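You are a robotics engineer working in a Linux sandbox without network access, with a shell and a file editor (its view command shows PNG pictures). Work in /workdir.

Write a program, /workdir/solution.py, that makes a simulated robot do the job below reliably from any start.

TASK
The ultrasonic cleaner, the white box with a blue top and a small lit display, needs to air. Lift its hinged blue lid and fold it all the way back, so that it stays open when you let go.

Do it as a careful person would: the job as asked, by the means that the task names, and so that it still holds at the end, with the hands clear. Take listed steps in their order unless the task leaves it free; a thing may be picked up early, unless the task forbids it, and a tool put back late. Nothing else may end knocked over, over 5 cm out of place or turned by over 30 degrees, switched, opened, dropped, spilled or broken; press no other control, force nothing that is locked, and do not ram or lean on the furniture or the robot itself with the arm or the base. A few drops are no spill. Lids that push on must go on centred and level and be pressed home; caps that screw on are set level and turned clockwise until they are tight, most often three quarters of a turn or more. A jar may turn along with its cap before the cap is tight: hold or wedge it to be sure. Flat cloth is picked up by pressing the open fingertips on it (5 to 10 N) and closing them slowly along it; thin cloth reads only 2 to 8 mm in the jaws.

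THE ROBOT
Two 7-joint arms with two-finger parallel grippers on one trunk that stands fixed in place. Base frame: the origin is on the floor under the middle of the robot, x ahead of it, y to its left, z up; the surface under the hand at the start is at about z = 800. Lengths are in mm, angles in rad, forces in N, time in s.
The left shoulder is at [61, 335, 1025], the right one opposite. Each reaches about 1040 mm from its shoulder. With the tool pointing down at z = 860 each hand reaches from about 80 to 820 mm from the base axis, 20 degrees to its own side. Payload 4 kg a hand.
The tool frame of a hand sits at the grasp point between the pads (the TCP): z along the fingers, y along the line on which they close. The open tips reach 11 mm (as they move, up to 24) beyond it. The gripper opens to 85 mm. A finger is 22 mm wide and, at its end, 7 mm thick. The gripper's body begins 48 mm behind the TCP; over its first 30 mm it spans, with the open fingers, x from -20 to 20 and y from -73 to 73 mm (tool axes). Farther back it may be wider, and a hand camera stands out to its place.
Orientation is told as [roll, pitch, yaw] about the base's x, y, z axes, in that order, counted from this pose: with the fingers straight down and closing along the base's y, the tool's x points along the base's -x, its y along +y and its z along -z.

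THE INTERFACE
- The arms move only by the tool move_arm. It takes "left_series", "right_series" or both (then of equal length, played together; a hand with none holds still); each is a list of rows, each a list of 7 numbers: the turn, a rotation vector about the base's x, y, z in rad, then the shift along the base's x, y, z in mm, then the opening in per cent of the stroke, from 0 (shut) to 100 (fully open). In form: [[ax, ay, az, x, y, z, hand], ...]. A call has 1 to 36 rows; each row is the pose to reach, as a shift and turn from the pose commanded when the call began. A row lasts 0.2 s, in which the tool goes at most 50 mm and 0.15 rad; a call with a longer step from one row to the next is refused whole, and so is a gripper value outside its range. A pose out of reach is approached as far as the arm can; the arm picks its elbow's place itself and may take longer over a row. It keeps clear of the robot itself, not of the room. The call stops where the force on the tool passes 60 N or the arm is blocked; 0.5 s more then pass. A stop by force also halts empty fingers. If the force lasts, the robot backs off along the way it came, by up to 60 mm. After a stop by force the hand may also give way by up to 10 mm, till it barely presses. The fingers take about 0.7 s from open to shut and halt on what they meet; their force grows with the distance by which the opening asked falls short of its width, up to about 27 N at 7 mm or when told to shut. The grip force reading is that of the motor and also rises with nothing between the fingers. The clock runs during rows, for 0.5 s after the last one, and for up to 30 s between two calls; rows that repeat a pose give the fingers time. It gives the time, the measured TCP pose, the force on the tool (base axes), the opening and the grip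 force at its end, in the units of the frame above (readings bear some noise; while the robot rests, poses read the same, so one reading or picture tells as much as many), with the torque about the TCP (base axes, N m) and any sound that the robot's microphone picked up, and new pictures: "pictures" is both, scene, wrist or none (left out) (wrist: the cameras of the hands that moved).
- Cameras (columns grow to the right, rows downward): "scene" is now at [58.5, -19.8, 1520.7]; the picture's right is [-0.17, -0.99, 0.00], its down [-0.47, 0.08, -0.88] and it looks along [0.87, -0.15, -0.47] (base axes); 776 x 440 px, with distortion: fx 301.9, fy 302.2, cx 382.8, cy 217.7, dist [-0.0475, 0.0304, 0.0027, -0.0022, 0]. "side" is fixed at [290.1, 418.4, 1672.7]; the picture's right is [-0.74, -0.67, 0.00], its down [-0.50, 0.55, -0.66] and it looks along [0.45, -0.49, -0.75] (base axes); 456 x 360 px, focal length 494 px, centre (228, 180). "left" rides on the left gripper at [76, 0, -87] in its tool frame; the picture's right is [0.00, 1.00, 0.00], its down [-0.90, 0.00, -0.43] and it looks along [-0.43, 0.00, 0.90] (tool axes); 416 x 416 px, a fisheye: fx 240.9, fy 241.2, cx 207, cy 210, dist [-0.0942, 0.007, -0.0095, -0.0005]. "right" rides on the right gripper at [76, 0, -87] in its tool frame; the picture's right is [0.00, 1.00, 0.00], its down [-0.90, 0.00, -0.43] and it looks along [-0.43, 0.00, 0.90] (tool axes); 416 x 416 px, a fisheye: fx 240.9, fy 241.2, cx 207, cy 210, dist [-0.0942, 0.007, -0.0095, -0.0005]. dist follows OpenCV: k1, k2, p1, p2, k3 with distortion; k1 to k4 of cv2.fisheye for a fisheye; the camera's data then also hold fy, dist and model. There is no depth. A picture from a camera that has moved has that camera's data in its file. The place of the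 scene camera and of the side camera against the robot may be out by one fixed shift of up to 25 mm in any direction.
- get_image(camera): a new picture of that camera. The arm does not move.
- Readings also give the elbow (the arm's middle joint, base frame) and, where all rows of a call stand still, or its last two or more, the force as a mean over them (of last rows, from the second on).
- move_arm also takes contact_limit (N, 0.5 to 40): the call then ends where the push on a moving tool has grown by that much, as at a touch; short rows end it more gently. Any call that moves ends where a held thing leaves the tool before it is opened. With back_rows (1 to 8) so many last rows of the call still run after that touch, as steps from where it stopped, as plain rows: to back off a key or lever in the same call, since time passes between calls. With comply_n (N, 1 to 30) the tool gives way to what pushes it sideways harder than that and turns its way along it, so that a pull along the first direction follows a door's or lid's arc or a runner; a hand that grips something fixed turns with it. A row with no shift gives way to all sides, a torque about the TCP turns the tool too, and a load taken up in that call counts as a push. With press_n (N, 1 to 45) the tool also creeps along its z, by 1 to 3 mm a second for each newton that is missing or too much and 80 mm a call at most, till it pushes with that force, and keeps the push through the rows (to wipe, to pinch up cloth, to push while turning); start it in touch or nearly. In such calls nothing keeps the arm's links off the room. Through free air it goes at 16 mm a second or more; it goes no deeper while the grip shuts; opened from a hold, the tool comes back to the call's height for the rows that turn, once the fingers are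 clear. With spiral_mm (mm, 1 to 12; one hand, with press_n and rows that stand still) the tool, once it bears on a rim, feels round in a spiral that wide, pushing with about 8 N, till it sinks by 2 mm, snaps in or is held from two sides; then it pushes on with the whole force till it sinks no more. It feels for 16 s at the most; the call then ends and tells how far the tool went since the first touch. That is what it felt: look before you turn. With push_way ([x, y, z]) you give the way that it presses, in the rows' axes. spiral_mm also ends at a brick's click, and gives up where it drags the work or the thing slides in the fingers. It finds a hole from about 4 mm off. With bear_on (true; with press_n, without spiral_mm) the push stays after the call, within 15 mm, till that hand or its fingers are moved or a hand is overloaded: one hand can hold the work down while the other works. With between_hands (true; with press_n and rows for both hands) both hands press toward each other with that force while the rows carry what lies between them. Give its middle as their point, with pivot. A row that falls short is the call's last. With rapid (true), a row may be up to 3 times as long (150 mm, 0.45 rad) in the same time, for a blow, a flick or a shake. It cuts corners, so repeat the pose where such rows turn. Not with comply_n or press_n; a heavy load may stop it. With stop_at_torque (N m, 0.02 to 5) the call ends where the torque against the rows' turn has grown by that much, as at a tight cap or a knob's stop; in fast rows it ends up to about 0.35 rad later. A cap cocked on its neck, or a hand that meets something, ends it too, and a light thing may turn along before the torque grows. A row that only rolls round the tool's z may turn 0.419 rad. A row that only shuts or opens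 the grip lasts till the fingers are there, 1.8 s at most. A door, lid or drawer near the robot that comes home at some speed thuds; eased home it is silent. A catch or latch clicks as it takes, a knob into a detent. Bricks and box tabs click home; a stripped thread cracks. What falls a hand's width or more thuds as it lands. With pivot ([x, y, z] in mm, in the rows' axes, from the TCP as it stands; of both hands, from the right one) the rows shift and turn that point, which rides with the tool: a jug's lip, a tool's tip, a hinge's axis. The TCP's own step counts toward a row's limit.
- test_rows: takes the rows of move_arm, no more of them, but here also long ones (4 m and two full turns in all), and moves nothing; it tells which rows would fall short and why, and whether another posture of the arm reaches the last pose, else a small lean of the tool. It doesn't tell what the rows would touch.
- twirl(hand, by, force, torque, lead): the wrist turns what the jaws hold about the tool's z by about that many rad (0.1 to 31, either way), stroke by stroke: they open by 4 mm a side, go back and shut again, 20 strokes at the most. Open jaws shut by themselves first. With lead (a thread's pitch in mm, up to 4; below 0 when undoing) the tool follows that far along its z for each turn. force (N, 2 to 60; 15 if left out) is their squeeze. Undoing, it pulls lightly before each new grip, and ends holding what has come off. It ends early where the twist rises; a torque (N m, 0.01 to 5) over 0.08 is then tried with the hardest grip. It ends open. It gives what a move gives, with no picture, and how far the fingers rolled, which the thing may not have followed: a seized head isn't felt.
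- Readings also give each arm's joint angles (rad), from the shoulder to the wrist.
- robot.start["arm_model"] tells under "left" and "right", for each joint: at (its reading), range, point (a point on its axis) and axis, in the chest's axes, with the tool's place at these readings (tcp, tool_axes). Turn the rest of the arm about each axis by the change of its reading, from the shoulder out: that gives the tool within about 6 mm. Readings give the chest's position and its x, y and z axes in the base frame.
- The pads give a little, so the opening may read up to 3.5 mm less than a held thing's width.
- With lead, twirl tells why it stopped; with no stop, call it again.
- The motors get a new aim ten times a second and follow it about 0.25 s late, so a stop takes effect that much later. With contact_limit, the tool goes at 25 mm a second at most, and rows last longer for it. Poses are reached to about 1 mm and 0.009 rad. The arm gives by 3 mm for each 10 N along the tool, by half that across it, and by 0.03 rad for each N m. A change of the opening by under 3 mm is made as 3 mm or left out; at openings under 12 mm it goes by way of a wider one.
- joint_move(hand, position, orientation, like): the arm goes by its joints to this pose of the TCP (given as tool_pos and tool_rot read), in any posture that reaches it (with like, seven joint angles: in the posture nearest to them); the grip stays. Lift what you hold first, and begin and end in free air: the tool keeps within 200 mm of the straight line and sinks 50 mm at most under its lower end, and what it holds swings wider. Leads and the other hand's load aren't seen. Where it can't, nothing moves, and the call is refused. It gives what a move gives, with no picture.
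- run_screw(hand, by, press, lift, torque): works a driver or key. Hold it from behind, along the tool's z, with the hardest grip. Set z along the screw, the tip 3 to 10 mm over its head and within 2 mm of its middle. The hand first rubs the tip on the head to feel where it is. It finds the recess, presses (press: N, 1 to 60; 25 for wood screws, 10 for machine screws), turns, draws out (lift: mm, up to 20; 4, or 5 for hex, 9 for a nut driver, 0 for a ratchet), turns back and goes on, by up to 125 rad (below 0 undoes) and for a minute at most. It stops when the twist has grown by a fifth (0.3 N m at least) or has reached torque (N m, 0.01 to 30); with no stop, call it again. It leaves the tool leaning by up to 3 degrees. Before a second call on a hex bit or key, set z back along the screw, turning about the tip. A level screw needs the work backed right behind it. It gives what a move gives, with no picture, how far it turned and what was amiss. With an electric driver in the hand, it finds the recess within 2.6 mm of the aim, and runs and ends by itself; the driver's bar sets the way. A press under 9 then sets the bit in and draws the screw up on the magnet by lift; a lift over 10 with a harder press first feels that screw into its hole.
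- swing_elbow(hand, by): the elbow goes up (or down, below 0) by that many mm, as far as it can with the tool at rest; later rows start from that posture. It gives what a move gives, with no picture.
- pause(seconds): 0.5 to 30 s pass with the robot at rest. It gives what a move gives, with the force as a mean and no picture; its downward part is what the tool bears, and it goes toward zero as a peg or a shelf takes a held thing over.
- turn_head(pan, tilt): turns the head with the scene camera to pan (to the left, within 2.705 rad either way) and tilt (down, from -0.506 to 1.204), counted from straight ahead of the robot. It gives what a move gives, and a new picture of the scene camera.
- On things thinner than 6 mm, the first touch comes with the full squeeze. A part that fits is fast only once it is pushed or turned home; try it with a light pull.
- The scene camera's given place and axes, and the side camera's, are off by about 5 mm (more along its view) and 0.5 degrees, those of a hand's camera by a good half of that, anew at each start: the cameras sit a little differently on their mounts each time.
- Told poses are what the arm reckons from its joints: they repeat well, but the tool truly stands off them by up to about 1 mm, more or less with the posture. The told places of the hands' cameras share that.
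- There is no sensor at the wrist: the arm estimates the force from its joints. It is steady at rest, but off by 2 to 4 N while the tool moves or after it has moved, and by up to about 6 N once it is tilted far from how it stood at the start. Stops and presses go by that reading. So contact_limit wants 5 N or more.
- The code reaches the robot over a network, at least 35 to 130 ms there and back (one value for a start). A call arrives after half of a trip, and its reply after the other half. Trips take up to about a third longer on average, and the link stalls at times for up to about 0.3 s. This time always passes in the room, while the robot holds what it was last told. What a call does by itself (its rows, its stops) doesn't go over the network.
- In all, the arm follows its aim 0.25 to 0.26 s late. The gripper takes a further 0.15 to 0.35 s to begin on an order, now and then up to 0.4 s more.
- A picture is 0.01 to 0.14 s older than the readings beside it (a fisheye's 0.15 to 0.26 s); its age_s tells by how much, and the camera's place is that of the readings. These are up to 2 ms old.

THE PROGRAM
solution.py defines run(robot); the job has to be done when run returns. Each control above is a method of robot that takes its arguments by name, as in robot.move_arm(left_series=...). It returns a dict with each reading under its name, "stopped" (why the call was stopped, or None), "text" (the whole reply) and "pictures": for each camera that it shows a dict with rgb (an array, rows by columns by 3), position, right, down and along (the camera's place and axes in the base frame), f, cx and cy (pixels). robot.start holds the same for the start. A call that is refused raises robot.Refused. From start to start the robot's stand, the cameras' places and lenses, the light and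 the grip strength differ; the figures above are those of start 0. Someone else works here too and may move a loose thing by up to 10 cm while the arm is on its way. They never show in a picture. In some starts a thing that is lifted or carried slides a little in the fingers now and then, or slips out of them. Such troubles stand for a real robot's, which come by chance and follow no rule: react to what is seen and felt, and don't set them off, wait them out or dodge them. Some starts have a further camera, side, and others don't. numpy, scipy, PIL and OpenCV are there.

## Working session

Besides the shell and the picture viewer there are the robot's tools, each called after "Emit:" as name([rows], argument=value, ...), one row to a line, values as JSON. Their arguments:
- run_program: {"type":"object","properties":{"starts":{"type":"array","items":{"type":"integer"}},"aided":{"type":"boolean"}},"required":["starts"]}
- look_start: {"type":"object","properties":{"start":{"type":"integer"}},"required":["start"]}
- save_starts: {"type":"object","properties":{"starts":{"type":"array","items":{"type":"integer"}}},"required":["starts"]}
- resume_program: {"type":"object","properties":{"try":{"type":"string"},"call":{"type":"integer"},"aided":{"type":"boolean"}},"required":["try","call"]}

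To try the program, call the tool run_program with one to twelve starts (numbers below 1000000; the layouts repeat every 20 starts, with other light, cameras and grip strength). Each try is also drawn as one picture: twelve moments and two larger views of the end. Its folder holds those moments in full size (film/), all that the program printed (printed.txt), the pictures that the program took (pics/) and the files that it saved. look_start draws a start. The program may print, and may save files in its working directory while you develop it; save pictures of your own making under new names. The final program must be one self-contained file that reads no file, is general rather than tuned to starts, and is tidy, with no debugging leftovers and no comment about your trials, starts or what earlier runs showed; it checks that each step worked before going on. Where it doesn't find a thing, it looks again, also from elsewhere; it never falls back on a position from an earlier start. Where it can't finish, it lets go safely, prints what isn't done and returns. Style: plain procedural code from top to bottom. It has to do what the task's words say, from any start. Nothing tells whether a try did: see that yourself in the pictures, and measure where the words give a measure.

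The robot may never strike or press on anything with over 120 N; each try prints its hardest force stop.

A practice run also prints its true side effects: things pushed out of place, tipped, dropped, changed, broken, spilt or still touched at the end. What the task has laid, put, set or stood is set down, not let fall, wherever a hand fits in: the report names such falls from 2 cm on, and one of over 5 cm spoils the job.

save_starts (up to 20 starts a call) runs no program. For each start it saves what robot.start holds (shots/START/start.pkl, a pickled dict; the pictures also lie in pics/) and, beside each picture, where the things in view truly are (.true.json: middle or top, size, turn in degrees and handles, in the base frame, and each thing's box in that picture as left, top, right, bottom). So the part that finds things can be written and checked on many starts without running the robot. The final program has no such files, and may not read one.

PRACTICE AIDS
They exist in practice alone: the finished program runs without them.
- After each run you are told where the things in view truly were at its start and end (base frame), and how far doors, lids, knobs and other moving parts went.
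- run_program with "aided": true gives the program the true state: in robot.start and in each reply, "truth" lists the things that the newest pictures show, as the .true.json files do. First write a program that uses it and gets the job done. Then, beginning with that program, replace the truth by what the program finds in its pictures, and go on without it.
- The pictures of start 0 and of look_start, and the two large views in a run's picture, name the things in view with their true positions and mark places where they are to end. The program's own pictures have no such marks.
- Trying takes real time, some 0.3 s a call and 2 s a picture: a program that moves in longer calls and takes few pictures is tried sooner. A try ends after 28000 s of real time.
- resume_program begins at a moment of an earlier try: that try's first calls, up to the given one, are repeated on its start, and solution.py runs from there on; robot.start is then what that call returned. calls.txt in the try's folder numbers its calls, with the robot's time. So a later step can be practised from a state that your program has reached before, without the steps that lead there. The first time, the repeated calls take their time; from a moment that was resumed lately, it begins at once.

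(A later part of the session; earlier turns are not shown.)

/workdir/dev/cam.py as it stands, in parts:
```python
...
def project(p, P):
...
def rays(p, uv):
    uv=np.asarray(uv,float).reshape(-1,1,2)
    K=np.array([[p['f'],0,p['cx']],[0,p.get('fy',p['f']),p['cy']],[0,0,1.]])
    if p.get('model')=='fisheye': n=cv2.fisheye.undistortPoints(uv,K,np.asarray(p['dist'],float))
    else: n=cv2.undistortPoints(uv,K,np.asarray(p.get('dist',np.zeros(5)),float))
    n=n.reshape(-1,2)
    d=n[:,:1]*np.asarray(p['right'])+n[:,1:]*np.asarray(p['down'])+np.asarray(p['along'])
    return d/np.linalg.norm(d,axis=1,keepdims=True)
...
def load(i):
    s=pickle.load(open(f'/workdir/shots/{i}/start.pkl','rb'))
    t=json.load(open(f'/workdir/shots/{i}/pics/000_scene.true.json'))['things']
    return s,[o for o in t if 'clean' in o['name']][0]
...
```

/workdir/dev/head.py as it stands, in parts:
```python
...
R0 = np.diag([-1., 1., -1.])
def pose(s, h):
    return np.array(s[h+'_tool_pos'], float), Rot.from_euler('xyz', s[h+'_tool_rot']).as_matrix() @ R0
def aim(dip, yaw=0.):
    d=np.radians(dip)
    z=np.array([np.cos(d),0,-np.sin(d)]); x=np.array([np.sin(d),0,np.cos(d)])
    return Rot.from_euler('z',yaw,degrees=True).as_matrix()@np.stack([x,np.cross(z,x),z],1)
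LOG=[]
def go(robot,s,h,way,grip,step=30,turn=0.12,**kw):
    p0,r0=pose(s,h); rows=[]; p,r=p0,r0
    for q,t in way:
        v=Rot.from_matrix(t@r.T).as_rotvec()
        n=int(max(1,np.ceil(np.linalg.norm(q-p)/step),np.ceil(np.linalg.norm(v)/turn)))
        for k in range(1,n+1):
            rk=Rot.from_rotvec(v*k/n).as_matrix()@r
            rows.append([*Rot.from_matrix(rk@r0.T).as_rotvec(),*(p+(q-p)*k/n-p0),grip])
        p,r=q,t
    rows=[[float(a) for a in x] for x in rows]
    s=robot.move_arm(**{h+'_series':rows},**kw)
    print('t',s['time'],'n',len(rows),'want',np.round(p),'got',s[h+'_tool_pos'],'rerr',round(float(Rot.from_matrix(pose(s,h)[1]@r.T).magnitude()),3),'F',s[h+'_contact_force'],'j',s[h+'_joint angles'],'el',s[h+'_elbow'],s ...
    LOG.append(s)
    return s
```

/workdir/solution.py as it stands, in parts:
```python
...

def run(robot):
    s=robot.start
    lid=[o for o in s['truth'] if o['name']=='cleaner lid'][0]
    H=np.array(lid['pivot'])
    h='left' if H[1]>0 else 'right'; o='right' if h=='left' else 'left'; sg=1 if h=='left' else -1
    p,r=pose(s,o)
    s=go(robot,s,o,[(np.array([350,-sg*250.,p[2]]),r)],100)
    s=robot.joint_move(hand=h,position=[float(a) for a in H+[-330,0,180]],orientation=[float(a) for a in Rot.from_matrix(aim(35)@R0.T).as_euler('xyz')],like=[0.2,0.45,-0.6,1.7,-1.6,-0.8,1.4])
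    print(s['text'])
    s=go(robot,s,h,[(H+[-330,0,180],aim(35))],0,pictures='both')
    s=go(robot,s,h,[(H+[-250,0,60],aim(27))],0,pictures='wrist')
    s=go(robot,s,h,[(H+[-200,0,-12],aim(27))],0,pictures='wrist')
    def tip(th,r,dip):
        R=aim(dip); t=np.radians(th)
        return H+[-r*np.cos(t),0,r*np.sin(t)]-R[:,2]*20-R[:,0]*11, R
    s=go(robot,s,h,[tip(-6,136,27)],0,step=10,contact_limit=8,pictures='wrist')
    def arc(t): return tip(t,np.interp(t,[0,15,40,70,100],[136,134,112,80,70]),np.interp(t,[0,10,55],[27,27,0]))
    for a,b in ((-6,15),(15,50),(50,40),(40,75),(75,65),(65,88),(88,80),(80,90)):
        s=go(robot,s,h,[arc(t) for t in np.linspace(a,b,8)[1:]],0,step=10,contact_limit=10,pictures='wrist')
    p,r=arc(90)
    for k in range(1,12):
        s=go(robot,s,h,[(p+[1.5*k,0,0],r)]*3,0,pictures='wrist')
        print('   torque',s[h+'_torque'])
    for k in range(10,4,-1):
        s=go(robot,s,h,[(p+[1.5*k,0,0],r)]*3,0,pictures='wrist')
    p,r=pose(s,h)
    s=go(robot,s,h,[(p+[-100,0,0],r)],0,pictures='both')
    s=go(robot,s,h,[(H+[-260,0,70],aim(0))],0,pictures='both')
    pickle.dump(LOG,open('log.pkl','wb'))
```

View /workdir/runs/003_start1/film.png

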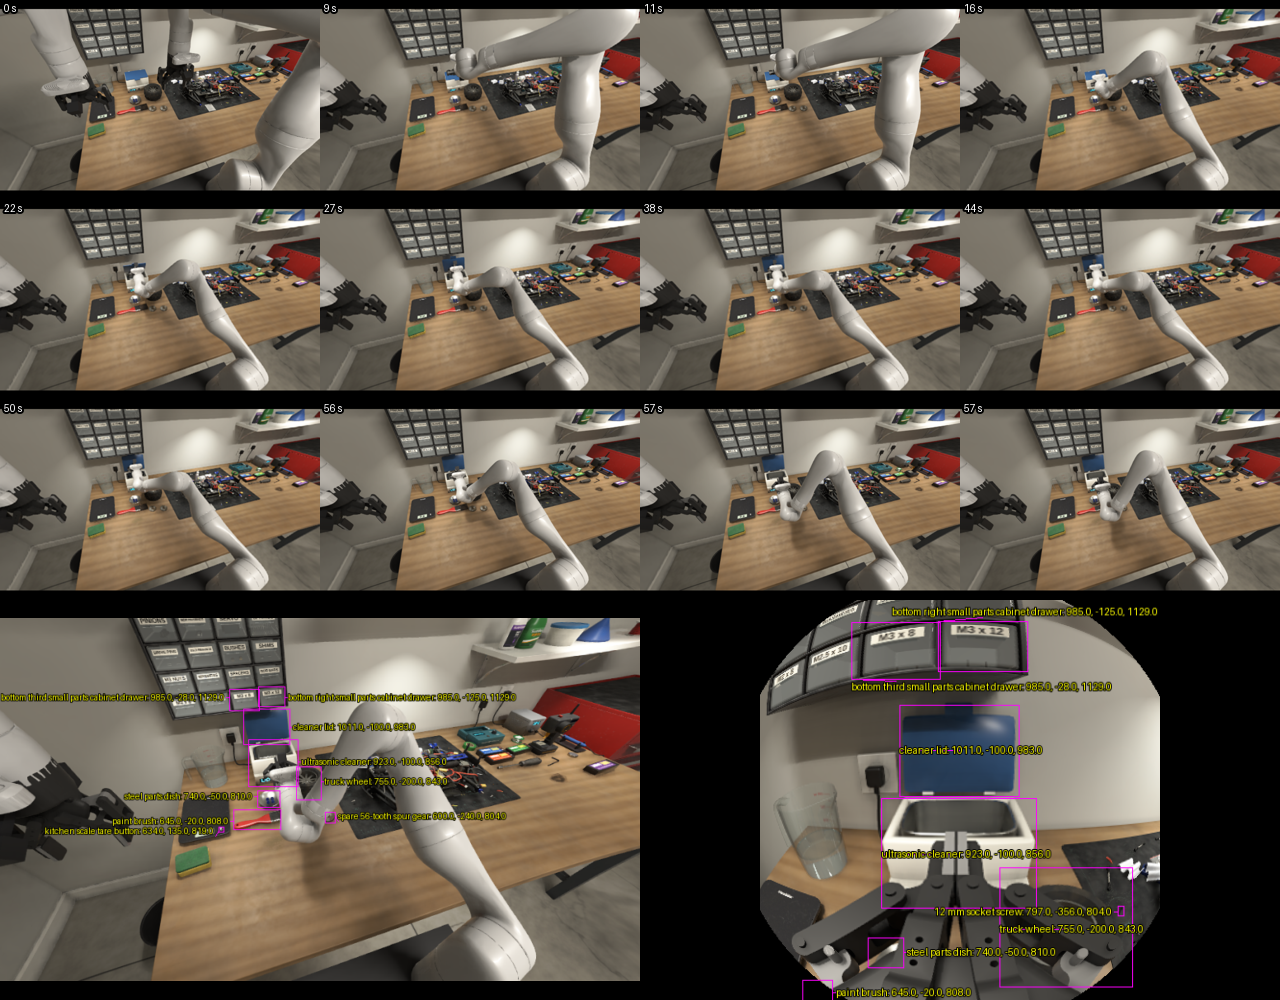

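```bash
cd /workdir/dev; cat > fitdims.py <<'E'
from cam import *
from scipy.optimize import least_squares
from scipy.spatial.transform import Rotation as Rot
import itertools
def blue(rgb):
    r,g,b=np.moveaxis(cv2.GaussianBlur(rgb.astype(np.float32),(0,0),0.7),2,0)
    return ((b-r>0.18*(b+r+20))&(b>1.1*g)).astype(np.uint8)
def gap(p,corners,d):
    v=corners-p['position']
    flat=np.stack([v@p['right'],v@p['down']],1)/(v@p['along'])[:,None]
    v=v[cv2.convexHull(flat.astype(np.float32),returnPoints=False).ravel()]
    n=np.cross(v,np.roll(v,-1,0)); n/=np.linalg.norm(n,axis=1,keepdims=True)
    n*=-np.sign(n@v.mean(0))[:,None]
    return (d@n.T).max(1)*p['f']
def box(*a): return np.array(list(itertools.product(*a)),float)
data=[]
for run,h,H in (('002_start0','left',[996,50,915]),('003_start1','right',[996,-100,915])):
    L=pickle.load(open(f'../runs/{run}/log.pkl','rb'))
    for s in L:
        if h in s.get('pictures',{}):
            p=s['pictures'][h]; t={o['name']:o for o in s['truth']}
            if 'ultrasonic cleaner' in t and (t['ultrasonic cleaner']['centre'][0]!=922): continue
            a=t['cleaner lid']['now']
            if 25<a<60 : continue
            m=blue(p['rgb']); n,l,st,c=cv2.connectedComponentsWithStats(m);k=1+np.argmax(st[1:,4]);m=(l==k).astype(np.uint8)
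            big=cv2.resize(m,None,fx=4,fy=4,interpolation=cv2.INTER_NEAREST)
            c=max(cv2.findContours(big,cv2.RETR_EXTERNAL,cv2.CHAIN_APPROX_NONE)[0],key=len)[::8,0]/4-0.375
            c=c[(c[:,1]<275)&~((c[:,1]>228)&(abs(c[:,0]-205)<30))]
            data.append((h,p,np.array(H,float),a,rays(p,c)))
print(len(data))
def res(x,split=False):
    W,back,D,TW,T,lo,hi,tlo,thi=x[:9]; out=[]
    for h,p,H,a,d in data:
        e=x[9:15] if h=='left' else x[15:21]
        A=np.stack([p['right'],p['down'],p['along']],1)
        p=dict(p,position=p['position']+A@e[:3]); d=d@Rot.from_rotvec(A@e[3:]*0.002).as_matrix().T
        R=Rot.from_euler('y',a,degrees=True).as_matrix()
        g=np.minimum(gap(p,box((-back,-D),(-W/2,W/2),(lo,hi))@R.T+H,d),gap(p,box((-D+10,-T),(-TW/2,TW/2),(tlo,thi))@R.T+H,d))
        out.append(g)
    if split: return out
    return np.r_[np.concatenate(out),x[9:]/2]
r=least_squares(res,np.r_[180,2,126,42,146,0,4,-2,4,np.zeros(12)],loss='cauchy',diff_step=None)
np.set_printoptions(precision=1,suppress=True)
print('W,back,D,TW,T,lo,hi,tlo,thi',r.x[:9]);print(r.x[9:])
print([ (d[3],round(float(np.median(abs(g))),2)) for d,g in zip(data,res(r.x,True))])
E
python3 fitdims.py
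```

```text
25
W,back,D,TW,T,lo,hi,tlo,thi [175.3   5.9 126.6  41.  146.6  -0.3   3.4  -0.2   5.3]
[ 0.4 -1.7 -4.   2.6  3.8  2.7  1.8 -2.8  2.7  2.3  1.3  0. ]
[(-0.0, 3.78), (-0.0, 4.03), (-0.0, 0.45), (-0.0, 0.53), (-0.0, 0.43), (11.5, 0.88), (73.5, 1.13), (87.8, 0.98), (96.7, 1.76), (99.7, 1.56), (99.7, 1.47), (-0.0, 0.41), (-0.0, 0.41), (-0.0, 0.41), (-0.0, 0.6), (16.3, 0.82), (77.8, 1.65), (77.8, 1.32), (91.8, 2.17), (92.6, 4.48), (94.9, 6.62), (96.2, 2.58), (99.2, 6.89), (99.7, 3.27), (100.0, 3.52)]
```

```bash
cd /workdir/dev; cat >> fitdims.py <<'E'
ims=[]
for (h,p,H,a,d),g in zip(data,res(r.x,True)):
    im=p['rgb'][:,:,::-1].copy()
    R=Rot.from_euler('y',a,degrees=True).as_matrix()
    o=np.array([(-2,-90),(-126,-90),(-126,-21),(-146,-21),(-146,21),(-126,21),(-126,90),(-2,90),(-2,-90)],float)
    o=np.concatenate([np.linspace(u,v,20) for u,v in zip(o,o[1:])])
    uv=project(p,np.c_[o,np.full(len(o),2)]@R.T+H)
    cv2.polylines(im,[np.round(uv*16).astype(np.int32)],False,(0,255,0),1,cv2.LINE_AA,4)
    for q in project(p,p['position']+d*100): im[int(round(q[1])),int(round(q[0]))]=(0,0,255)
    ims.append(im)
sel=[0,1,2,4,6,8,9,10,11,13,19,22]
cv2.imwrite('w.png',np.vstack([np.hstack([ims[k] for k in sel[j:j+4]]) for j in range(0,12,4)]))
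E
python3 fitdims.py >/dev/null
```

```text
(no output)
```

View /workdir/dev/w.png

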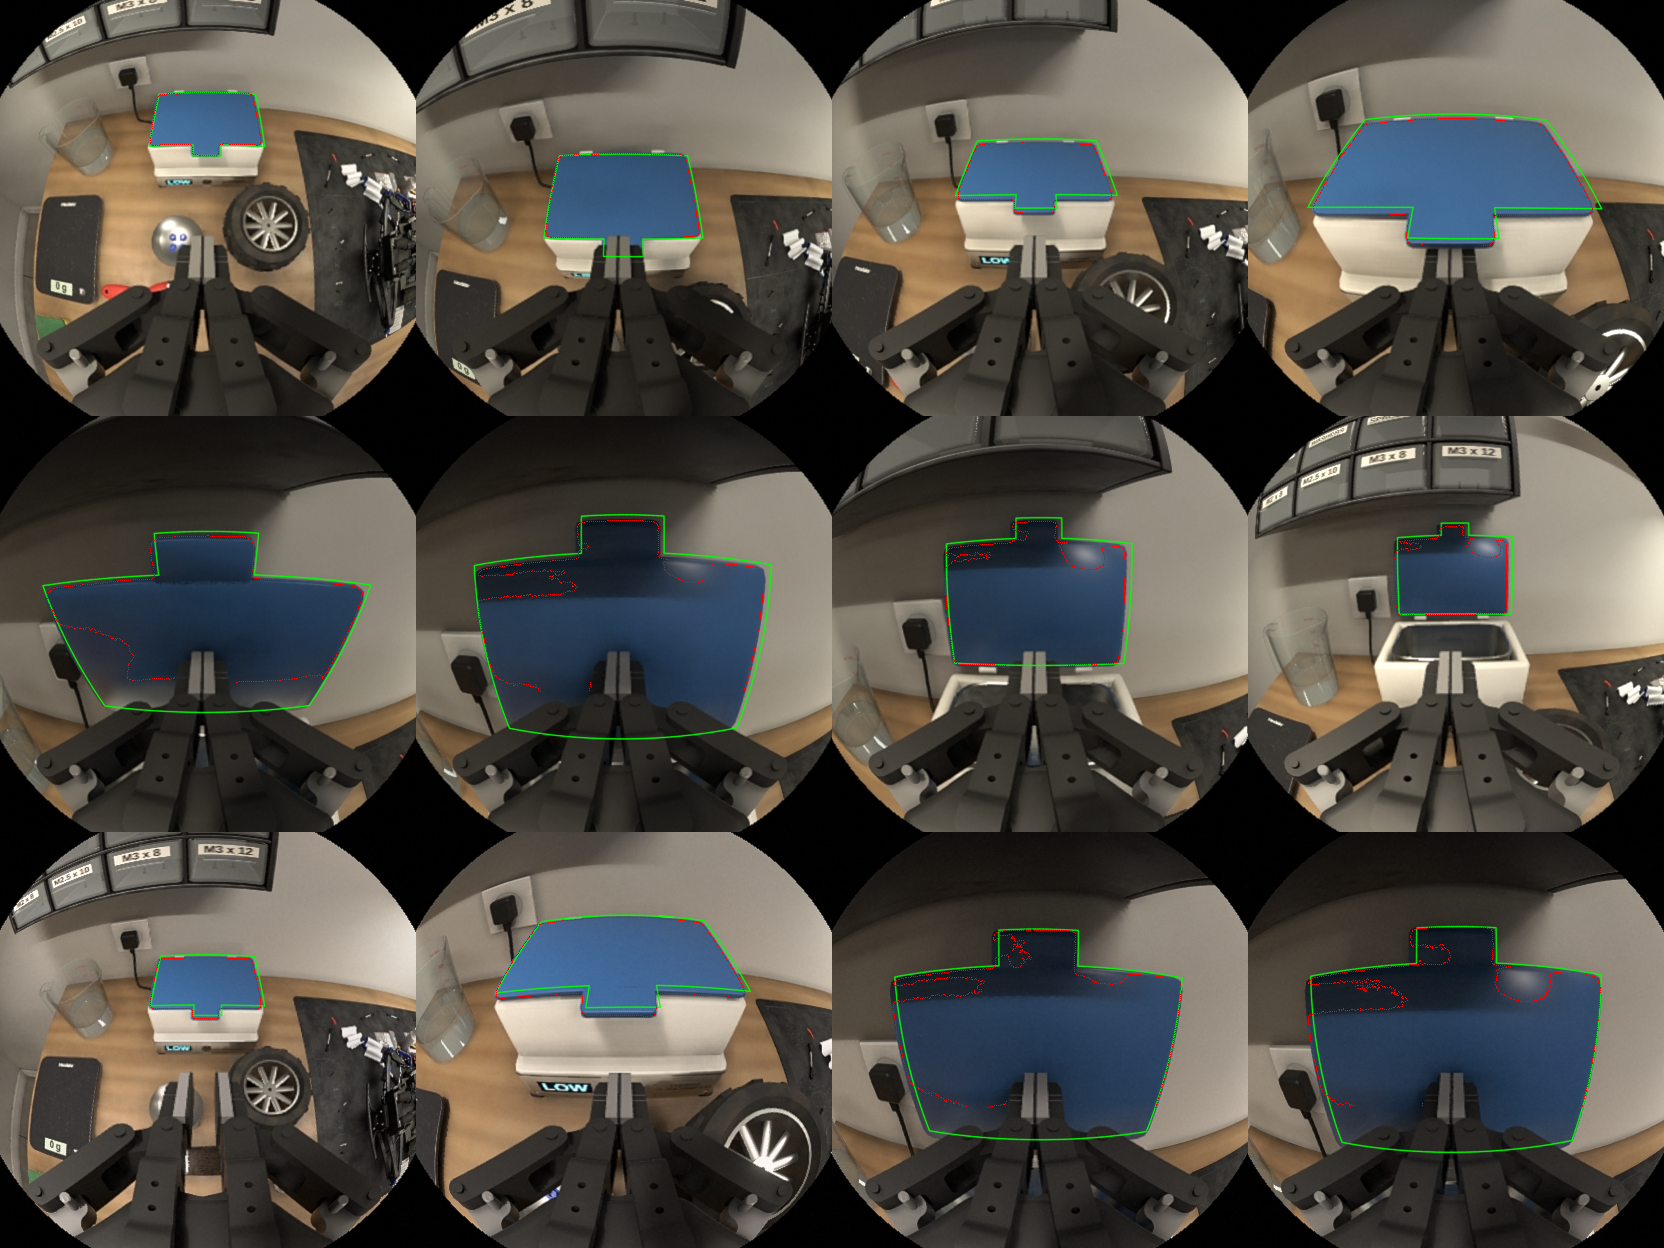

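```bash
cd /workdir; python3 - <<'E'
head=open('dev/head.py').read()
head=head.replace("    s=robot.move_arm(","    rows+=[rows[-1]]*2\n    s=robot.move_arm(").replace("    print('t',","    if 0: print('t',")
open('solution.py','w').write(head+'''
def run(robot):
    s=robot.start
    lid=[o for o in s['truth'] if o['name']=='cleaner lid'][0]
    H=np.array(lid['pivot'])
    h='left' if H[1]>0 else 'right'; o='right' if h=='left' else 'left'; sg=1 if h=='left' else -1
    p,r=pose(s,o)
    s=go(robot,s,o,[(np.array([350,-sg*250.,p[2]]),r)],100)
    s=robot.joint_move(hand=h,position=[float(a) for a in H+[-350,0,180]],orientation=[float(a) for a in Rot.from_matrix(aim(35)@R0.T).as_euler('xyz')],like=[0.2,0.45,-0.6,1.7,-1.6,-0.8,1.4])
    yaw=np.degrees(np.arctan2(H[1]-sg*335,H[0]-61))/2
    s=go(robot,s,h,[(H+[-350,0,180],aim(35))],0)
    s=go(robot,s,h,[(H+[-350,0,180],aim(35))],0,pictures='wrist')
    def tip(th,r,dip,back=0):
        R=aim(dip,yaw); t=np.radians(th)
        return H+[-r*np.cos(t),0,r*np.sin(t)]-R[:,2]*(24+back)-R[:,0]*11, R
    s=go(robot,s,h,[tip(-7,135,27,120)],0,pictures='wrist')
    s=go(robot,s,h,[tip(-7,135,27,60)],0,pictures='wrist')
    s=go(robot,s,h,[tip(-7,135,27)],0,step=10,contact_limit=8,pictures='wrist')
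    def arc(t,back=0): return tip(t,np.interp(t,[0,15,40,70,100],[135,134,112,80,70]),np.interp(t,[0,10,55],[27,27,0]),back)
    for a,b in ((-7,10),(10,88)):
        s=go(robot,s,h,[arc(t) for t in np.linspace(a,b,14)[1:]],0,step=10,contact_limit=8,pictures='wrist')
    d=aim(0,yaw)[:,2]
    F=[]
    for k in range(22):
        s=robot.move_arm(**{h+'_series':[[0,0,0,*map(float,d),0]]*3})
        F.append(round(float(-d@s[h+'_contact_force']),1))
        if k>=5 and min(F[-2:])>np.median(F[:-2])+2.5: break
    print(F, s[h+'_tool_pos'], s[h+'_joint angles'])
    s=go(robot,s,h,[arc(90,60)],0,pictures='wrist')
    s=go(robot,s,h,[arc(90,130)],0,pictures='wrist')
    s=go(robot,s,h,[(H+[-300,0,120],aim(10))],0,pictures='wrist')
    pickle.dump((h,H,LOG),open('log.pkl','wb'))
''')
E
```

```text
(no output)
```

Emit:
run_program(starts=[2,3,4,5,6,7,8,9], aided=true)

```text
start 2: the program ran to its end; ended at 53 s after 26 calls; force stops 0; side effects: none; picture: runs/004_start2/film.png
truly, at the start (base frame, mm): cleaner lid middle [926.0, 100.0, 917.0], turned to -0.0 degrees (shut 0.0, open 100.0); rear right wheel hub middle [513.0, -284.0, 854.0], turned to 0.0 degrees (shut 0.0, open 360.0); sponge middle [530.0, 420.0, 816.0]; kitchen scale tare button middle [634.0, 335.0, 819.0], slid to -0.0 (shut 0.0, open 2.0); paint brush middle [645.0, 180.0, 808.0], turned -88.0 degrees
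truly, at the end (base frame, mm): cleaner lid middle [1010.0, 100.0, 983.0], turned to 99.9 degrees (shut 0.0, open 100.0); truck wheel middle [755.0, 0.0, 843.0], turned -90.0 degrees; steel parts dish middle [740.0, 150.0, 810.0], turned -90.0 degrees; paint brush middle [645.0, 180.0, 808.0], turned -88.0 degrees; spare 58-tooth spur gear middle [620.0, 40.0, 804.0], turned -90.0 degrees; spare 56-tooth spur gear middle [600.0, -40.0, 804.0], turned -90.0 degrees; ultrasonic cleaner middle [922.0, 100.0, 856.0], turned -90.0 degrees; bottom right small parts cabinet drawer middle [985.0, 75.0, 1129.0], slid to 0.0 (shut 0.0, open 125.0); bottom third small parts cabinet drawer middle [985.0, 172.0, 1129.0], slid to 0.0 (shut 0.0, open 125.0); kitchen scale tare button middle [634.0, 335.0, 819.0], slid to -0.0 (shut 0.0, open 2.0); third right small parts cabinet drawer middle [985.0, 75.0, 1202.0], slid to 0.0 (shut 0.0, open 125.0); third third small parts cabinet drawer middle [985.0, 172.0, 1202.0], slid to 0.0 (shut 0.0, open 125.0); bottom second small parts cabinet drawer middle [985.0, 269.0, 1129.0], slid to 0.0 (shut 0.0, open 125.0); 8 mm socket screw middle [630.0, -160.0, 804.0], turned -90.0 degrees; 12 mm socket screw middle [648.0, -162.0, 804.0], turned -90.0 degrees; kitchen scale middle [720.0, 390.0, 809.0], turned -90.0 degrees
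truly, parts that move: cleaner lid turns from 0 (shut) to 100 (open) degrees: -0 at the start, -0 to 100 on the way, 99.9 at the end; rear right wheel hub turns from 0 (shut) to 360 (open) degrees: 0 at the start, 0 to 0 on the way, 0 at the end; kitchen scale tare button slides from 0 (shut) to 2 (open) mm: -0 at the start, -0 to -0 on the way, -0 at the end; rear outer door latch turns from 0 (shut) to 90 (open) degrees: 0 at the start, 0 to 0 on the way, 0 at the end; cleaner start key slides from 0 (shut) to 2 (open) mm: -0 at the start, -0 to -0 on the way, -0 at the end; bottom right small parts cabinet drawer slides from 0 (shut) to 125 (open) mm: 0 at the start, 0 to 0 on the way, 0 at the end; bottom third small parts cabinet drawer slides from 0 (shut) to 125 (open) mm: 0 at the start, 0 to 0 on the way, 0 at the end; third right small parts cabinet drawer slides from 0 (shut) to 125 (open) mm: 0 at the start, 0 to 0 on the way, 0 at the end
[3.6, 3.4, 4.0, 4.0, 3.7, 3.7, 3.2, 2.5, 3.0, 3.2, 3.8, 5.5, 7.0, 7.0] [981.9, 101.8, 977.7] [0.087, 1.293, -0.546, 0.995, -0.164, -0.749, 0.648]

start 3: the program ran to its end; ended at 51 s after 25 calls; force stops 0; side effects: none; picture: runs/004_start3/film.png
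truly, at the start (base frame, mm): cleaner lid middle [926.0, 50.0, 917.0], turned to -0.0 degrees (shut 0.0, open 100.0); rear right wheel hub middle [513.0, -334.0, 854.0], turned to 0.0 degrees (shut 0.0, open 360.0)
truly, at the end (base frame, mm): cleaner lid middle [1010.0, 50.0, 983.0], turned to 100.0 degrees (shut 0.0, open 100.0); truck wheel middle [755.0, -50.0, 843.0], turned -90.0 degrees; wheel nut middle [731.0, 91.0, 808.0], turned -90.0 degrees; wheel nut middle [749.0, 91.0, 808.0], turned -90.0 degrees; steel parts dish middle [740.0, 100.0, 810.0], turned -90.0 degrees; wheel nut middle [731.0, 109.0, 808.0], turned -90.0 degrees; wheel nut middle [749.0, 109.0, 808.0], turned -90.0 degrees; paint brush middle [645.0, 130.0, 808.0], turned -88.0 degrees; spare 58-tooth spur gear middle [620.0, -10.0, 804.0], turned -90.0 degrees; cleaner start key middle [848.0, 48.0, 824.0], slid to -0.0 (shut 0.0, open 2.0); spare 56-tooth spur gear middle [600.0, -90.0, 804.0], turned -90.0 degrees; ultrasonic cleaner middle [922.0, 50.0, 856.0], turned -90.0 degrees; bottom right small parts cabinet drawer middle [985.0, 24.0, 1129.0], slid to 0.0 (shut 0.0, open 125.0); bottom third small parts cabinet drawer middle [985.0, 121.0, 1129.0], slid to 0.0 (shut 0.0, open 125.0); kitchen scale tare button middle [634.0, 285.0, 819.0], slid to -0.0 (shut 0.0, open 2.0); third right small parts cabinet drawer middle [985.0, 24.0, 1202.0], slid to 0.0 (shut 0.0, open 125.0)
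truly, parts that move: cleaner lid turns from 0 (shut) to 100 (open) degrees: -0 at the start, -0 to 100 on the way, 100 at the end; rear right wheel hub turns from 0 (shut) to 360 (open) degrees: 0 at the start, 0 to 0 on the way, 0 at the end; cleaner start key slides from 0 (shut) to 2 (open) mm: -0 at the start, -0 to -0 on the way, -0 at the end; bottom right small parts cabinet drawer slides from 0 (shut) to 125 (open) mm: 0 at the start, 0 to 0 on the way, 0 at the end; bottom third small parts cabinet drawer slides from 0 (shut) to 125 (open) mm: 0 at the start, 0 to 0 on the way, 0 at the end; third right small parts cabinet drawer slides from 0 (shut) to 125 (open) mm: 0 at the start, 0 to 0 on the way, 0 at the end; kitchen scale tare button slides from 0 (shut) to 2 (open) mm: -0 at the start, -0 to -0 on the way, -0 at the end; third third small parts cabinet drawer slides from 0 (shut) to 125 (open) mm: 0 at the start, 0 to 0 on the way, 0 at the end
[1.4, 1.2, 1.8, 2.1, 1.8, 0.6, 0.5, 2.6, 2.5, 3.6, 2.5, 4.5, 5.6] [981.3, 52.3, 978.3] [0.185, 1.306, -0.494, 0.913, -0.257, -0.707, 0.677]

start 4: the program ran to its end; ended at 51 s after 26 calls; force stops 0; side effects: none; picture: runs/004_start4/film.png
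truly, at the start (base frame, mm): cleaner lid middle [926.0, -100.0, 917.0], turned to -0.0 degrees (shut 0.0, open 100.0); sponge middle [530.0, 220.0, 816.0]; kitchen scale tare button middle [634.0, 135.0, 819.0], slid to -0.0 (shut 0.0, open 2.0)
truly, at the end (base frame, mm): cleaner lid middle [1009.0, -100.0, 983.0], turned to 99.9 degrees (shut 0.0, open 100.0); truck wheel middle [755.0, -200.0, 843.0], turned -90.0 degrees; wheel nut middle [731.0, -59.0, 808.0], turned -90.0 degrees; wheel nut middle [749.0, -59.0, 808.0], turned -90.0 degrees; wheel nut middle [731.0, -41.0, 808.0], turned -90.0 degrees; steel parts dish middle [740.0, -50.0, 810.0], turned -90.0 degrees; wheel nut middle [749.0, -41.0, 808.0], turned -90.0 degrees; paint brush middle [645.0, -20.0, 808.0], turned -88.0 degrees; spare 58-tooth spur gear middle [620.0, -160.0, 804.0], turned -90.0 degrees; cleaner start key middle [848.0, -102.0, 824.0], slid to -0.0 (shut 0.0, open 2.0); spare 56-tooth spur gear middle [600.0, -240.0, 804.0], turned -90.0 degrees; ultrasonic cleaner middle [922.0, -100.0, 856.0], turned -90.0 degrees; bottom right small parts cabinet drawer middle [985.0, -126.0, 1129.0], slid to 0.0 (shut 0.0, open 125.0); bottom third small parts cabinet drawer middle [985.0, -29.0, 1129.0], slid to 0.0 (shut 0.0, open 125.0); kitchen scale tare button middle [634.0, 135.0, 819.0], slid to -0.0 (shut 0.0, open 2.0); third right small parts cabinet drawer middle [985.0, -126.0, 1202.0], slid to 0.0 (shut 0.0, open 125.0)
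truly, parts that move: cleaner lid turns from 0 (shut) to 100 (open) degrees: -0 at the start, -0 to 100 on the way, 99.9 at the end; kitchen scale tare button slides from 0 (shut) to 2 (open) mm: -0 at the start, -0 to -0 on the way, -0 at the end; cleaner start key slides from 0 (shut) to 2 (open) mm: -0 at the start, -0 to -0 on the way, -0 at the end; bottom right small parts cabinet drawer slides from 0 (shut) to 125 (open) mm: 0 at the start, 0 to 0 on the way, 0 at the end; bottom third small parts cabinet drawer slides from 0 (shut) to 125 (open) mm: 0 at the start, 0 to 0 on the way, 0 at the end; third right small parts cabinet drawer slides from 0 (shut) to 125 (open) mm: 0 at the start, 0 to 0 on the way, 0 at the end; third third small parts cabinet drawer slides from 0 (shut) to 125 (open) mm: 0 at the start, 0 to 0 on the way, 0 at the end; bottom second small parts cabinet drawer slides from 0 (shut) to 125 (open) mm: 0 at the start, 0 to 0 on the way, 0 at the end
[0.1, -0.0, 0.3, 0.1, 0.1, -0.1, -0.6, -0.3, -0.7, -0.3, 0.3, 1.9, 2.8, 3.7] [982.2, -101.4, 978.1] [0.082, 1.29, -0.552, 0.997, -0.166, -0.735, 0.656]

start 5: the program ran to its end; ended at 50 s after 25 calls; force stops 0; side effects: none; picture: runs/004_start5/film.png
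truly, at the start (base frame, mm): cleaner lid middle [926.0, 100.0, 917.0], turned to -0.0 degrees (shut 0.0, open 100.0); rear right wheel hub middle [513.0, -284.0, 854.0], turned to 0.0 degrees (shut 0.0, open 360.0); paint brush middle [645.0, 180.0, 808.0], turned -88.0 degrees; sponge middle [530.0, 420.0, 816.0]; kitchen scale tare button middle [634.0, 335.0, 819.0], slid to -0.0 (shut 0.0, open 2.0); heat-shrink sleeve middle [532.0, -197.0, 805.0], turned -94.0 degrees; spare 58-tooth spur gear middle [620.0, 40.0, 804.0], turned -90.0 degrees
truly, at the end (base frame, mm): cleaner lid middle [1009.0, 100.0, 983.0], turned to 99.7 degrees (shut 0.0, open 100.0); truck wheel middle [755.0, 0.0, 843.0], turned -90.0 degrees; wheel nut middle [731.0, 141.0, 808.0], turned -90.0 degrees; wheel nut middle [749.0, 141.0, 808.0], turned -90.0 degrees; steel parts dish middle [740.0, 150.0, 810.0], turned -90.0 degrees; wheel nut middle [731.0, 159.0, 808.0], turned -90.0 degrees; wheel nut middle [749.0, 159.0, 808.0], turned -90.0 degrees; paint brush middle [645.0, 180.0, 808.0], turned -88.0 degrees; spare 58-tooth spur gear middle [620.0, 40.0, 804.0], turned -90.0 degrees; cleaner start key middle [848.0, 98.0, 824.0], slid to -0.0 (shut 0.0, open 2.0); spare 56-tooth spur gear middle [600.0, -40.0, 804.0], turned -90.0 degrees; ultrasonic cleaner middle [922.0, 100.0, 856.0], turned -90.0 degrees; bottom right small parts cabinet drawer middle [985.0, 75.0, 1129.0], slid to 0.0 (shut 0.0, open 125.0); bottom third small parts cabinet drawer middle [985.0, 172.0, 1129.0], slid to 0.0 (shut 0.0, open 125.0); kitchen scale tare button middle [634.0, 335.0, 819.0], slid to -0.0 (shut 0.0, open 2.0); third right small parts cabinet drawer middle [985.0, 75.0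, 1202.0], slid to 0.0 (shut 0.0, open 125.0)
truly, parts that move: cleaner lid turns from 0 (shut) to 100 (open) degrees: -0 at the start, -0 to 100 on the way, 99.7 at the end; rear right wheel hub turns from 0 (shut) to 360 (open) degrees: 0 at the start, 0 to 0 on the way, 0 at the end; kitchen scale tare button slides from 0 (shut) to 2 (open) mm: -0 at the start, -0 to -0 on the way, -0 at the end; rear outer door latch turns from 0 (shut) to 90 (open) degrees: 0 at the start, 0 to 0 on the way, 0 at the end; cleaner start key slides from 0 (shut) to 2 (open) mm: -0 at the start, -0 to -0 on the way, -0 at the end; bottom right small parts cabinet drawer slides from 0 (shut) to 125 (open) mm: 0 at the start, 0 to 0 on the way, 0 at the end; bottom third small parts cabinet drawer slides from 0 (shut) to 125 (open) mm: 0 at the start, 0 to 0 on the way, 0 at the end; third right small parts cabinet drawer slides from 0 (shut) to 125 (open) mm: 0 at the start, 0 to 0 on the way, 0 at the end
[-1.3, -1.5, -1.2, -1.3, -1.8, -0.9, -0.7, -0.4, 0.1, -0.1, 0.2, 2.2, 3.8] [981.6, 101.4, 977.4] [0.089, 1.288, -0.541, 0.998, -0.173, -0.74, 0.642]

start 6: the program ran to its end; ended at 52 s after 26 calls; force stops 0; side effects: none; picture: runs/004_start6/film.png
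truly, at the start (base frame, mm): cleaner lid middle [926.0, 50.0, 917.0], turned to -0.0 degrees (shut 0.0, open 100.0); sponge middle [530.0, 370.0, 816.0]; rear right wheel hub middle [513.0, -334.0, 854.0], turned to 0.0 degrees (shut 0.0, open 360.0); kitchen scale tare button middle [634.0, 285.0, 819.0], slid to -0.0 (shut 0.0, open 2.0); paint brush middle [645.0, 130.0, 808.0], turned -88.0 degrees; spare 56-tooth spur gear middle [600.0, -90.0, 804.0], turned -90.0 degrees
truly, at the end (base frame, mm): cleaner lid middle [1010.0, 50.0, 983.0], turned to 99.8 degrees (shut 0.0, open 100.0); truck wheel middle [755.0, -50.0, 843.0], turned -90.0 degrees; wheel nut middle [731.0, 91.0, 808.0], turned -90.0 degrees; wheel nut middle [749.0, 91.0, 808.0], turned -90.0 degrees; wheel nut middle [731.0, 109.0, 808.0], turned -90.0 degrees; steel parts dish middle [740.0, 100.0, 810.0], turned -90.0 degrees; wheel nut middle [749.0, 109.0, 808.0], turned -90.0 degrees; paint brush middle [645.0, 130.0, 808.0], turned -88.0 degrees; spare 58-tooth spur gear middle [620.0, -10.0, 804.0], turned -90.0 degrees; spare 56-tooth spur gear middle [600.0, -90.0, 804.0], turned -90.0 degrees; ultrasonic cleaner middle [922.0, 50.0, 856.0], turned -90.0 degrees; bottom right small parts cabinet drawer middle [985.0, 24.0, 1129.0], slid to 0.0 (shut 0.0, open 125.0); bottom third small parts cabinet drawer middle [985.0, 121.0, 1129.0], slid to 0.0 (shut 0.0, open 125.0); kitchen scale tare button middle [634.0, 285.0, 819.0], slid to -0.0 (shut 0.0, open 2.0); third right small parts cabinet drawer middle [985.0, 24.0, 1202.0], slid to 0.0 (shut 0.0, open 125.0); third third small parts cabinet drawer middle [985.0, 121.0, 1202.0], slid to 0.0 (shut 0.0, open 125.0)
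truly, parts that move: cleaner lid turns from 0 (shut) to 100 (open) degrees: -0 at the start, -0 to 100 on the way, 99.8 at the end; rear right wheel hub turns from 0 (shut) to 360 (open) degrees: 0 at the start, 0 to 0 on the way, 0 at the end; kitchen scale tare button slides from 0 (shut) to 2 (open) mm: -0 at the start, -0 to -0 on the way, -0 at the end; rear outer door latch turns from 0 (shut) to 90 (open) degrees: 0 at the start, 0 to 0 on the way, 0 at the end; cleaner start key slides from 0 (shut) to 2 (open) mm: -0 at the start, -0 to -0 on the way, -0 at the end; bottom right small parts cabinet drawer slides from 0 (shut) to 125 (open) mm: 0 at the start, 0 to 0 on the way, 0 at the end; bottom third small parts cabinet drawer slides from 0 (shut) to 125 (open) mm: 0 at the start, 0 to 0 on the way, 0 at the end; third right small parts cabinet drawer slides from 0 (shut) to 125 (open) mm: 0 at the start, 0 to 0 on the way, 0 at the end
[-2.4, -2.0, -2.2, -3.0, -2.3, -2.2, -2.1, -1.8, -1.6, -1.1, -1.2, 0.1, 2.9, 3.0] [982.5, 52.3, 978.0] [0.183, 1.309, -0.494, 0.908, -0.248, -0.703, 0.675]

start 7: the program ran to its end; ended at 54 s after 26 calls; force stops 0; side effects: none; picture: runs/004_start7/film.png
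truly, at the start (base frame, mm): cleaner lid middle [926.0, -100.0, 917.0], turned to -0.0 degrees (shut 0.0, open 100.0); sponge middle [530.0, 220.0, 816.0]; kitchen scale tare button middle [634.0, 135.0, 819.0], slid to -0.0 (shut 0.0, open 2.0)
truly, at the end (base frame, mm): cleaner lid middle [1009.0, -100.0, 983.0], turned to 99.8 degrees (shut 0.0, open 100.0); truck wheel middle [755.0, -200.0, 843.0], turned -90.0 degrees; wheel nut middle [731.0, -59.0, 808.0], turned -90.0 degrees; wheel nut middle [749.0, -59.0, 808.0], turned -90.0 degrees; steel parts dish middle [740.0, -50.0, 810.0], turned -90.0 degrees; wheel nut middle [731.0, -41.0, 808.0], turned -90.0 degrees; wheel nut middle [749.0, -41.0, 808.0], turned -90.0 degrees; paint brush middle [645.0, -20.0, 808.0], turned -88.0 degrees; spare 58-tooth spur gear middle [620.0, -160.0, 804.0], turned -90.0 degrees; spare 56-tooth spur gear middle [600.0, -240.0, 804.0], turned -90.0 degrees; ultrasonic cleaner middle [922.0, -100.0, 856.0], turned -90.0 degrees; bottom right small parts cabinet drawer middle [985.0, -125.0, 1129.0], slid to 0.0 (shut 0.0, open 125.0); bottom third small parts cabinet drawer middle [985.0, -28.0, 1129.0], slid to 0.0 (shut 0.0, open 125.0); kitchen scale tare button middle [634.0, 135.0, 819.0], slid to -0.0 (shut 0.0, open 2.0); third right small parts cabinet drawer middle [985.0, -125.0, 1202.0], slid to 0.0 (shut 0.0, open 125.0); third third small parts cabinet drawer middle [985.0, -28.0, 1202.0], slid to 0.0 (shut 0.0, open 125.0)
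truly, parts that move: cleaner lid turns from 0 (shut) to 100 (open) degrees: -0 at the start, -0 to 100 on the way, 99.8 at the end; kitchen scale tare button slides from 0 (shut) to 2 (open) mm: -0 at the start, -0 to -0 on the way, -0 at the end; cleaner start key slides from 0 (shut) to 2 (open) mm: -0 at the start, -0 to -0 on the way, -0 at the end; bottom right small parts cabinet drawer slides from 0 (shut) to 125 (open) mm: 0 at the start, 0 to 0 on the way, 0 at the end; bottom third small parts cabinet drawer slides from 0 (shut) to 125 (open) mm: 0 at the start, 0 to 0 on the way, 0 at the end; third right small parts cabinet drawer slides from 0 (shut) to 125 (open) mm: 0 at the start, 0 to 0 on the way, 0 at the end; third third small parts cabinet drawer slides from 0 (shut) to 125 (open) mm: 0 at the start, 0 to 0 on the way, 0 at the end; bottom second small parts cabinet drawer slides from 0 (shut) to 125 (open) mm: 0 at the start, 0 to 0 on the way, 0 at the end
[2.3, 2.0, 2.9, 2.6, 2.9, 3.0, 2.3, 1.9, 2.1, 2.5, 3.1, 5.0, 7.3, 7.3] [982.1, -102.1, 977.9] [0.082, 1.29, -0.555, 0.997, -0.175, -0.737, 0.672]

start 8: the program ran to its end; ended at 54 s after 27 calls; force stops 0; side effects: none; picture: runs/004_start8/film.png
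truly, at the start (base frame, mm): cleaner lid middle [926.0, 100.0, 917.0], turned to -0.0 degrees (shut 0.0, open 100.0); rear right wheel hub middle [513.0, -284.0, 854.0], turned to 0.0 degrees (shut 0.0, open 360.0); heat-shrink sleeve middle [532.0, -197.0, 805.0], turned -94.0 degrees; paint brush middle [645.0, 180.0, 808.0], turned -88.0 degrees; sponge middle [530.0, 420.0, 816.0]; kitchen scale tare button middle [634.0, 335.0, 819.0], slid to -0.0 (shut 0.0, open 2.0); spare 56-tooth spur gear middle [600.0, -40.0, 804.0], turned -90.0 degrees; spare 58-tooth spur gear middle [620.0, 40.0, 804.0], turned -90.0 degrees
truly, at the end (base frame, mm): cleaner lid middle [1009.0, 100.0, 983.0], turned to 99.8 degrees (shut 0.0, open 100.0); truck wheel middle [755.0, 0.0, 843.0], turned -90.0 degrees; steel parts dish middle [740.0, 150.0, 810.0], turned -90.0 degrees; paint brush middle [645.0, 180.0, 808.0], turned -88.0 degrees; spare 58-tooth spur gear middle [620.0, 40.0, 804.0], turned -90.0 degrees; cleaner start key middle [848.0, 98.0, 824.0], slid to -0.0 (shut 0.0, open 2.0); spare 56-tooth spur gear middle [600.0, -40.0, 804.0], turned -90.0 degrees; ultrasonic cleaner middle [922.0, 100.0, 856.0], turned -90.0 degrees; bottom right small parts cabinet drawer middle [985.0, 75.0, 1129.0], slid to 0.0 (shut 0.0, open 125.0); bottom third small parts cabinet drawer middle [985.0, 172.0, 1129.0], slid to 0.0 (shut 0.0, open 125.0); kitchen scale tare button middle [634.0, 335.0, 819.0], slid to -0.0 (shut 0.0, open 2.0); third right small parts cabinet drawer middle [985.0, 75.0, 1202.0], slid to 0.0 (shut 0.0, open 125.0); third third small parts cabinet drawer middle [985.0, 172.0, 1202.0], slid to 0.0 (shut 0.0, open 125.0); rear right wheel hub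 middle [513.0, -284.0, 854.0], turned to 0.0 degrees (shut 0.0, open 360.0); bottom second small parts cabinet drawer middle [985.0, 269.0, 1129.0], slid to 0.0 (shut 0.0, open 125.0); kitchen scale middle [720.0, 390.0, 809.0], turned -90.0 degrees
truly, parts that move: cleaner lid turns from 0 (shut) to 100 (open) degrees: -0 at the start, -0 to 100 on the way, 99.8 at the end; rear right wheel hub turns from 0 (shut) to 360 (open) degrees: 0 at the start, 0 to 0 on the way, 0 at the end; kitchen scale tare button slides from 0 (shut) to 2 (open) mm: -0 at the start, -0 to -0 on the way, -0 at the end; rear outer door latch turns from 0 (shut) to 90 (open) degrees: 0 at the start, 0 to 0 on the way, 0 at the end; spur gear turns from 0 (shut) to 360 (open) degrees: 0 at the start, 0 to 0 on the way, 0 at the end; cleaner start key slides from 0 (shut) to 2 (open) mm: -0 at the start, -0 to -0 on the way, -0 at the end; bottom right small parts cabinet drawer slides from 0 (shut) to 125 (open) mm: 0 at the start, 0 to 0 on the way, 0 at the end; bottom third small parts cabinet drawer slides from 0 (shut) to 125 (open) mm: 0 at the start, 0 to 0 on the way, 0 at the end
[-2.1, -2.3, -2.3, -2.7, -2.7, -2.8, -2.8, -2.6, -2.1, -1.6, -2.2, -1.5, 0.2, 1.5, 1.0] [982.9, 102.0, 978.3] [0.091, 1.288, -0.545, 0.99, -0.19, -0.737, 0.658]

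start 9: the program ran to its end; ended at 53 s after 25 calls; force stops 0; side effects: none; picture: runs/004_start9/film.png
truly, at the start (base frame, mm): cleaner lid middle [926.0, 50.0, 917.0], turned to -0.0 degrees (shut 0.0, open 100.0); rear right wheel hub middle [513.0, -334.0, 854.0], turned to 0.0 degrees (shut 0.0, open 360.0); heat-shrink sleeve middle [532.0, -247.0, 805.0], turned -94.0 degrees; spare 56-tooth spur gear middle [600.0, -90.0, 804.0], turned -90.0 degrees
truly, at the end (base frame, mm): cleaner lid middle [1010.0, 50.0, 983.0], turned to 99.9 degrees (shut 0.0, open 100.0); truck wheel middle [755.0, -50.0, 843.0], turned -90.0 degrees; steel parts dish middle [740.0, 100.0, 810.0], turned -90.0 degrees; paint brush middle [645.0, 130.0, 808.0], turned -88.0 degrees; spare 58-tooth spur gear middle [620.0, -10.0, 804.0], turned -90.0 degrees; spare 56-tooth spur gear middle [600.0, -90.0, 804.0], turned -90.0 degrees; ultrasonic cleaner middle [922.0, 50.0, 856.0], turned -90.0 degrees; bottom right small parts cabinet drawer middle [985.0, 24.0, 1129.0], slid to 0.0 (shut 0.0, open 125.0); bottom third small parts cabinet drawer middle [985.0, 121.0, 1129.0], slid to 0.0 (shut 0.0, open 125.0); kitchen scale tare button middle [634.0, 285.0, 819.0], slid to -0.0 (shut 0.0, open 2.0); third right small parts cabinet drawer middle [985.0, 24.0, 1202.0], slid to 0.0 (shut 0.0, open 125.0); third third small parts cabinet drawer middle [985.0, 121.0, 1202.0], slid to 0.0 (shut 0.0, open 125.0); bottom second small parts cabinet drawer middle [985.0, 218.0, 1129.0], slid to 0.0 (shut 0.0, open 125.0); 16 mm socket screw middle [717.0, -218.0, 804.0], turned -90.0 degrees; 8 mm socket screw middle [630.0, -211.0, 804.0], turned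 -90.0 degrees; 12 mm socket screw middle [648.0, -212.0, 804.0], turned -90.0 degrees
truly, parts that move: cleaner lid turns from 0 (shut) to 100 (open) degrees: -0 at the start, -0 to 100 on the way, 99.9 at the end; rear right wheel hub turns from 0 (shut) to 360 (open) degrees: 0 at the start, 0 to 0 on the way, 0 at the end; rear outer door latch turns from 0 (shut) to 90 (open) degrees: 0 at the start, 0 to 0 on the way, 0 at the end; cleaner start key slides from 0 (shut) to 2 (open) mm: -0 at the start, -0 to -0 on the way, -0 at the end; bottom right small parts cabinet drawer slides from 0 (shut) to 125 (open) mm: 0 at the start, 0 to 0 on the way, 0 at the end; bottom third small parts cabinet drawer slides from 0 (shut) to 125 (open) mm: 0 at the start, 0 to 0 on the way, 0 at the end; third right small parts cabinet drawer slides from 0 (shut) to 125 (open) mm: 0 at the start, 0 to 0 on the way, 0 at the end; kitchen scale tare button slides from 0 (shut) to 2 (open) mm: -0 at the start, -0 to -0 on the way, -0 at the end
[0.1, -1.3, -0.0, 0.7, 0.7, 1.4, 1.9, 1.6, 2.4, 0.7, 2.4, 3.9, 4.1] [981.4, 52.6, 978.1] [0.178, 1.307, -0.503, 0.913, -0.243, -0.705, 0.675]
```

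```bash
cd /workdir/dev; cat > data.py <<'E'
import pickle,glob,numpy as np
def runs():
    out=[]
    for f in sorted(glob.glob('/workdir/runs/004_*/log.pkl')):
        h,H,L=pickle.load(open(f,'rb'))
        out.append([(s['pictures'][h],H.astype(float),[o for o in s['truth'] if o['name']=='cleaner lid'][0]['now'],s,h) for s in L if h in s.get('pictures',{})])
    return out
E
python3 -c "
from data import *
import cv2
R=runs()
print([[d[2] for d in r] for r in R])
rows=[np.hstack([r[k][0]['rgb'][:,:,::-1] for k in (0,2,3,4,5,7,8)]) for r in R]
im=np.vstack(rows); cv2.imwrite('w.png',cv2.resize(im,None,fx=0.6,fy=0.6,interpolation=cv2.INTER_AREA))
def bl(rgb):
    r,g,b=np.moveaxis(cv2.GaussianBlur(rgb.astype(np.float32),(0,0),0.8),2,0)
    return (b-r)/(b+r+10)
rows=[np.hstack([bl(r[k][0]['rgb']) for k in (0,2,3,4,5,7,8)]) for r in R]
im=np.vstack(rows); c=np.zeros(im.shape+(3,),np.uint8)
for t,col in ((-0.05,(60,60,60)),(0.0,(0,0,160)),(0.05,(0,160,255)),(0.1,(0,200,0)),(0.2,(255,150,0)),(0.3,(255,255,255))): c[im>t]=col
cv2.imwrite('w2.png',cv2.resize(c,None,fx=0.6,fy=0.6,interpolation=cv2.INTER_AREA))
"
```

```text
[[-0.0, -0.0, -0.0, -0.0, 11.9, 88.6, 99.9, 99.9, 99.9], [-0.0, -0.0, -0.0, -0.0, 12.0, 88.9, 100.0, 100.0, 100.0], [-0.0, -0.0, -0.0, -0.0, 12.0, 88.6, 99.9, 99.9, 99.9], [-0.0, -0.0, -0.0, -0.0, 12.4, 88.5, 99.7, 99.7, 99.7], [-0.0, -0.0, -0.0, -0.0, 12.3, 88.8, 99.8, 99.8, 99.8], [-0.0, -0.0, -0.0, -0.0, 12.4, 89.0, 99.8, 99.8, 99.8], [-0.0, -0.0, -0.0, -0.0, 12.1, 88.5, 99.8, 99.8, 99.8], [-0.0, -0.0, -0.0, -0.0, 12.1, 89.1, 99.9, 99.9, 99.9]]
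```

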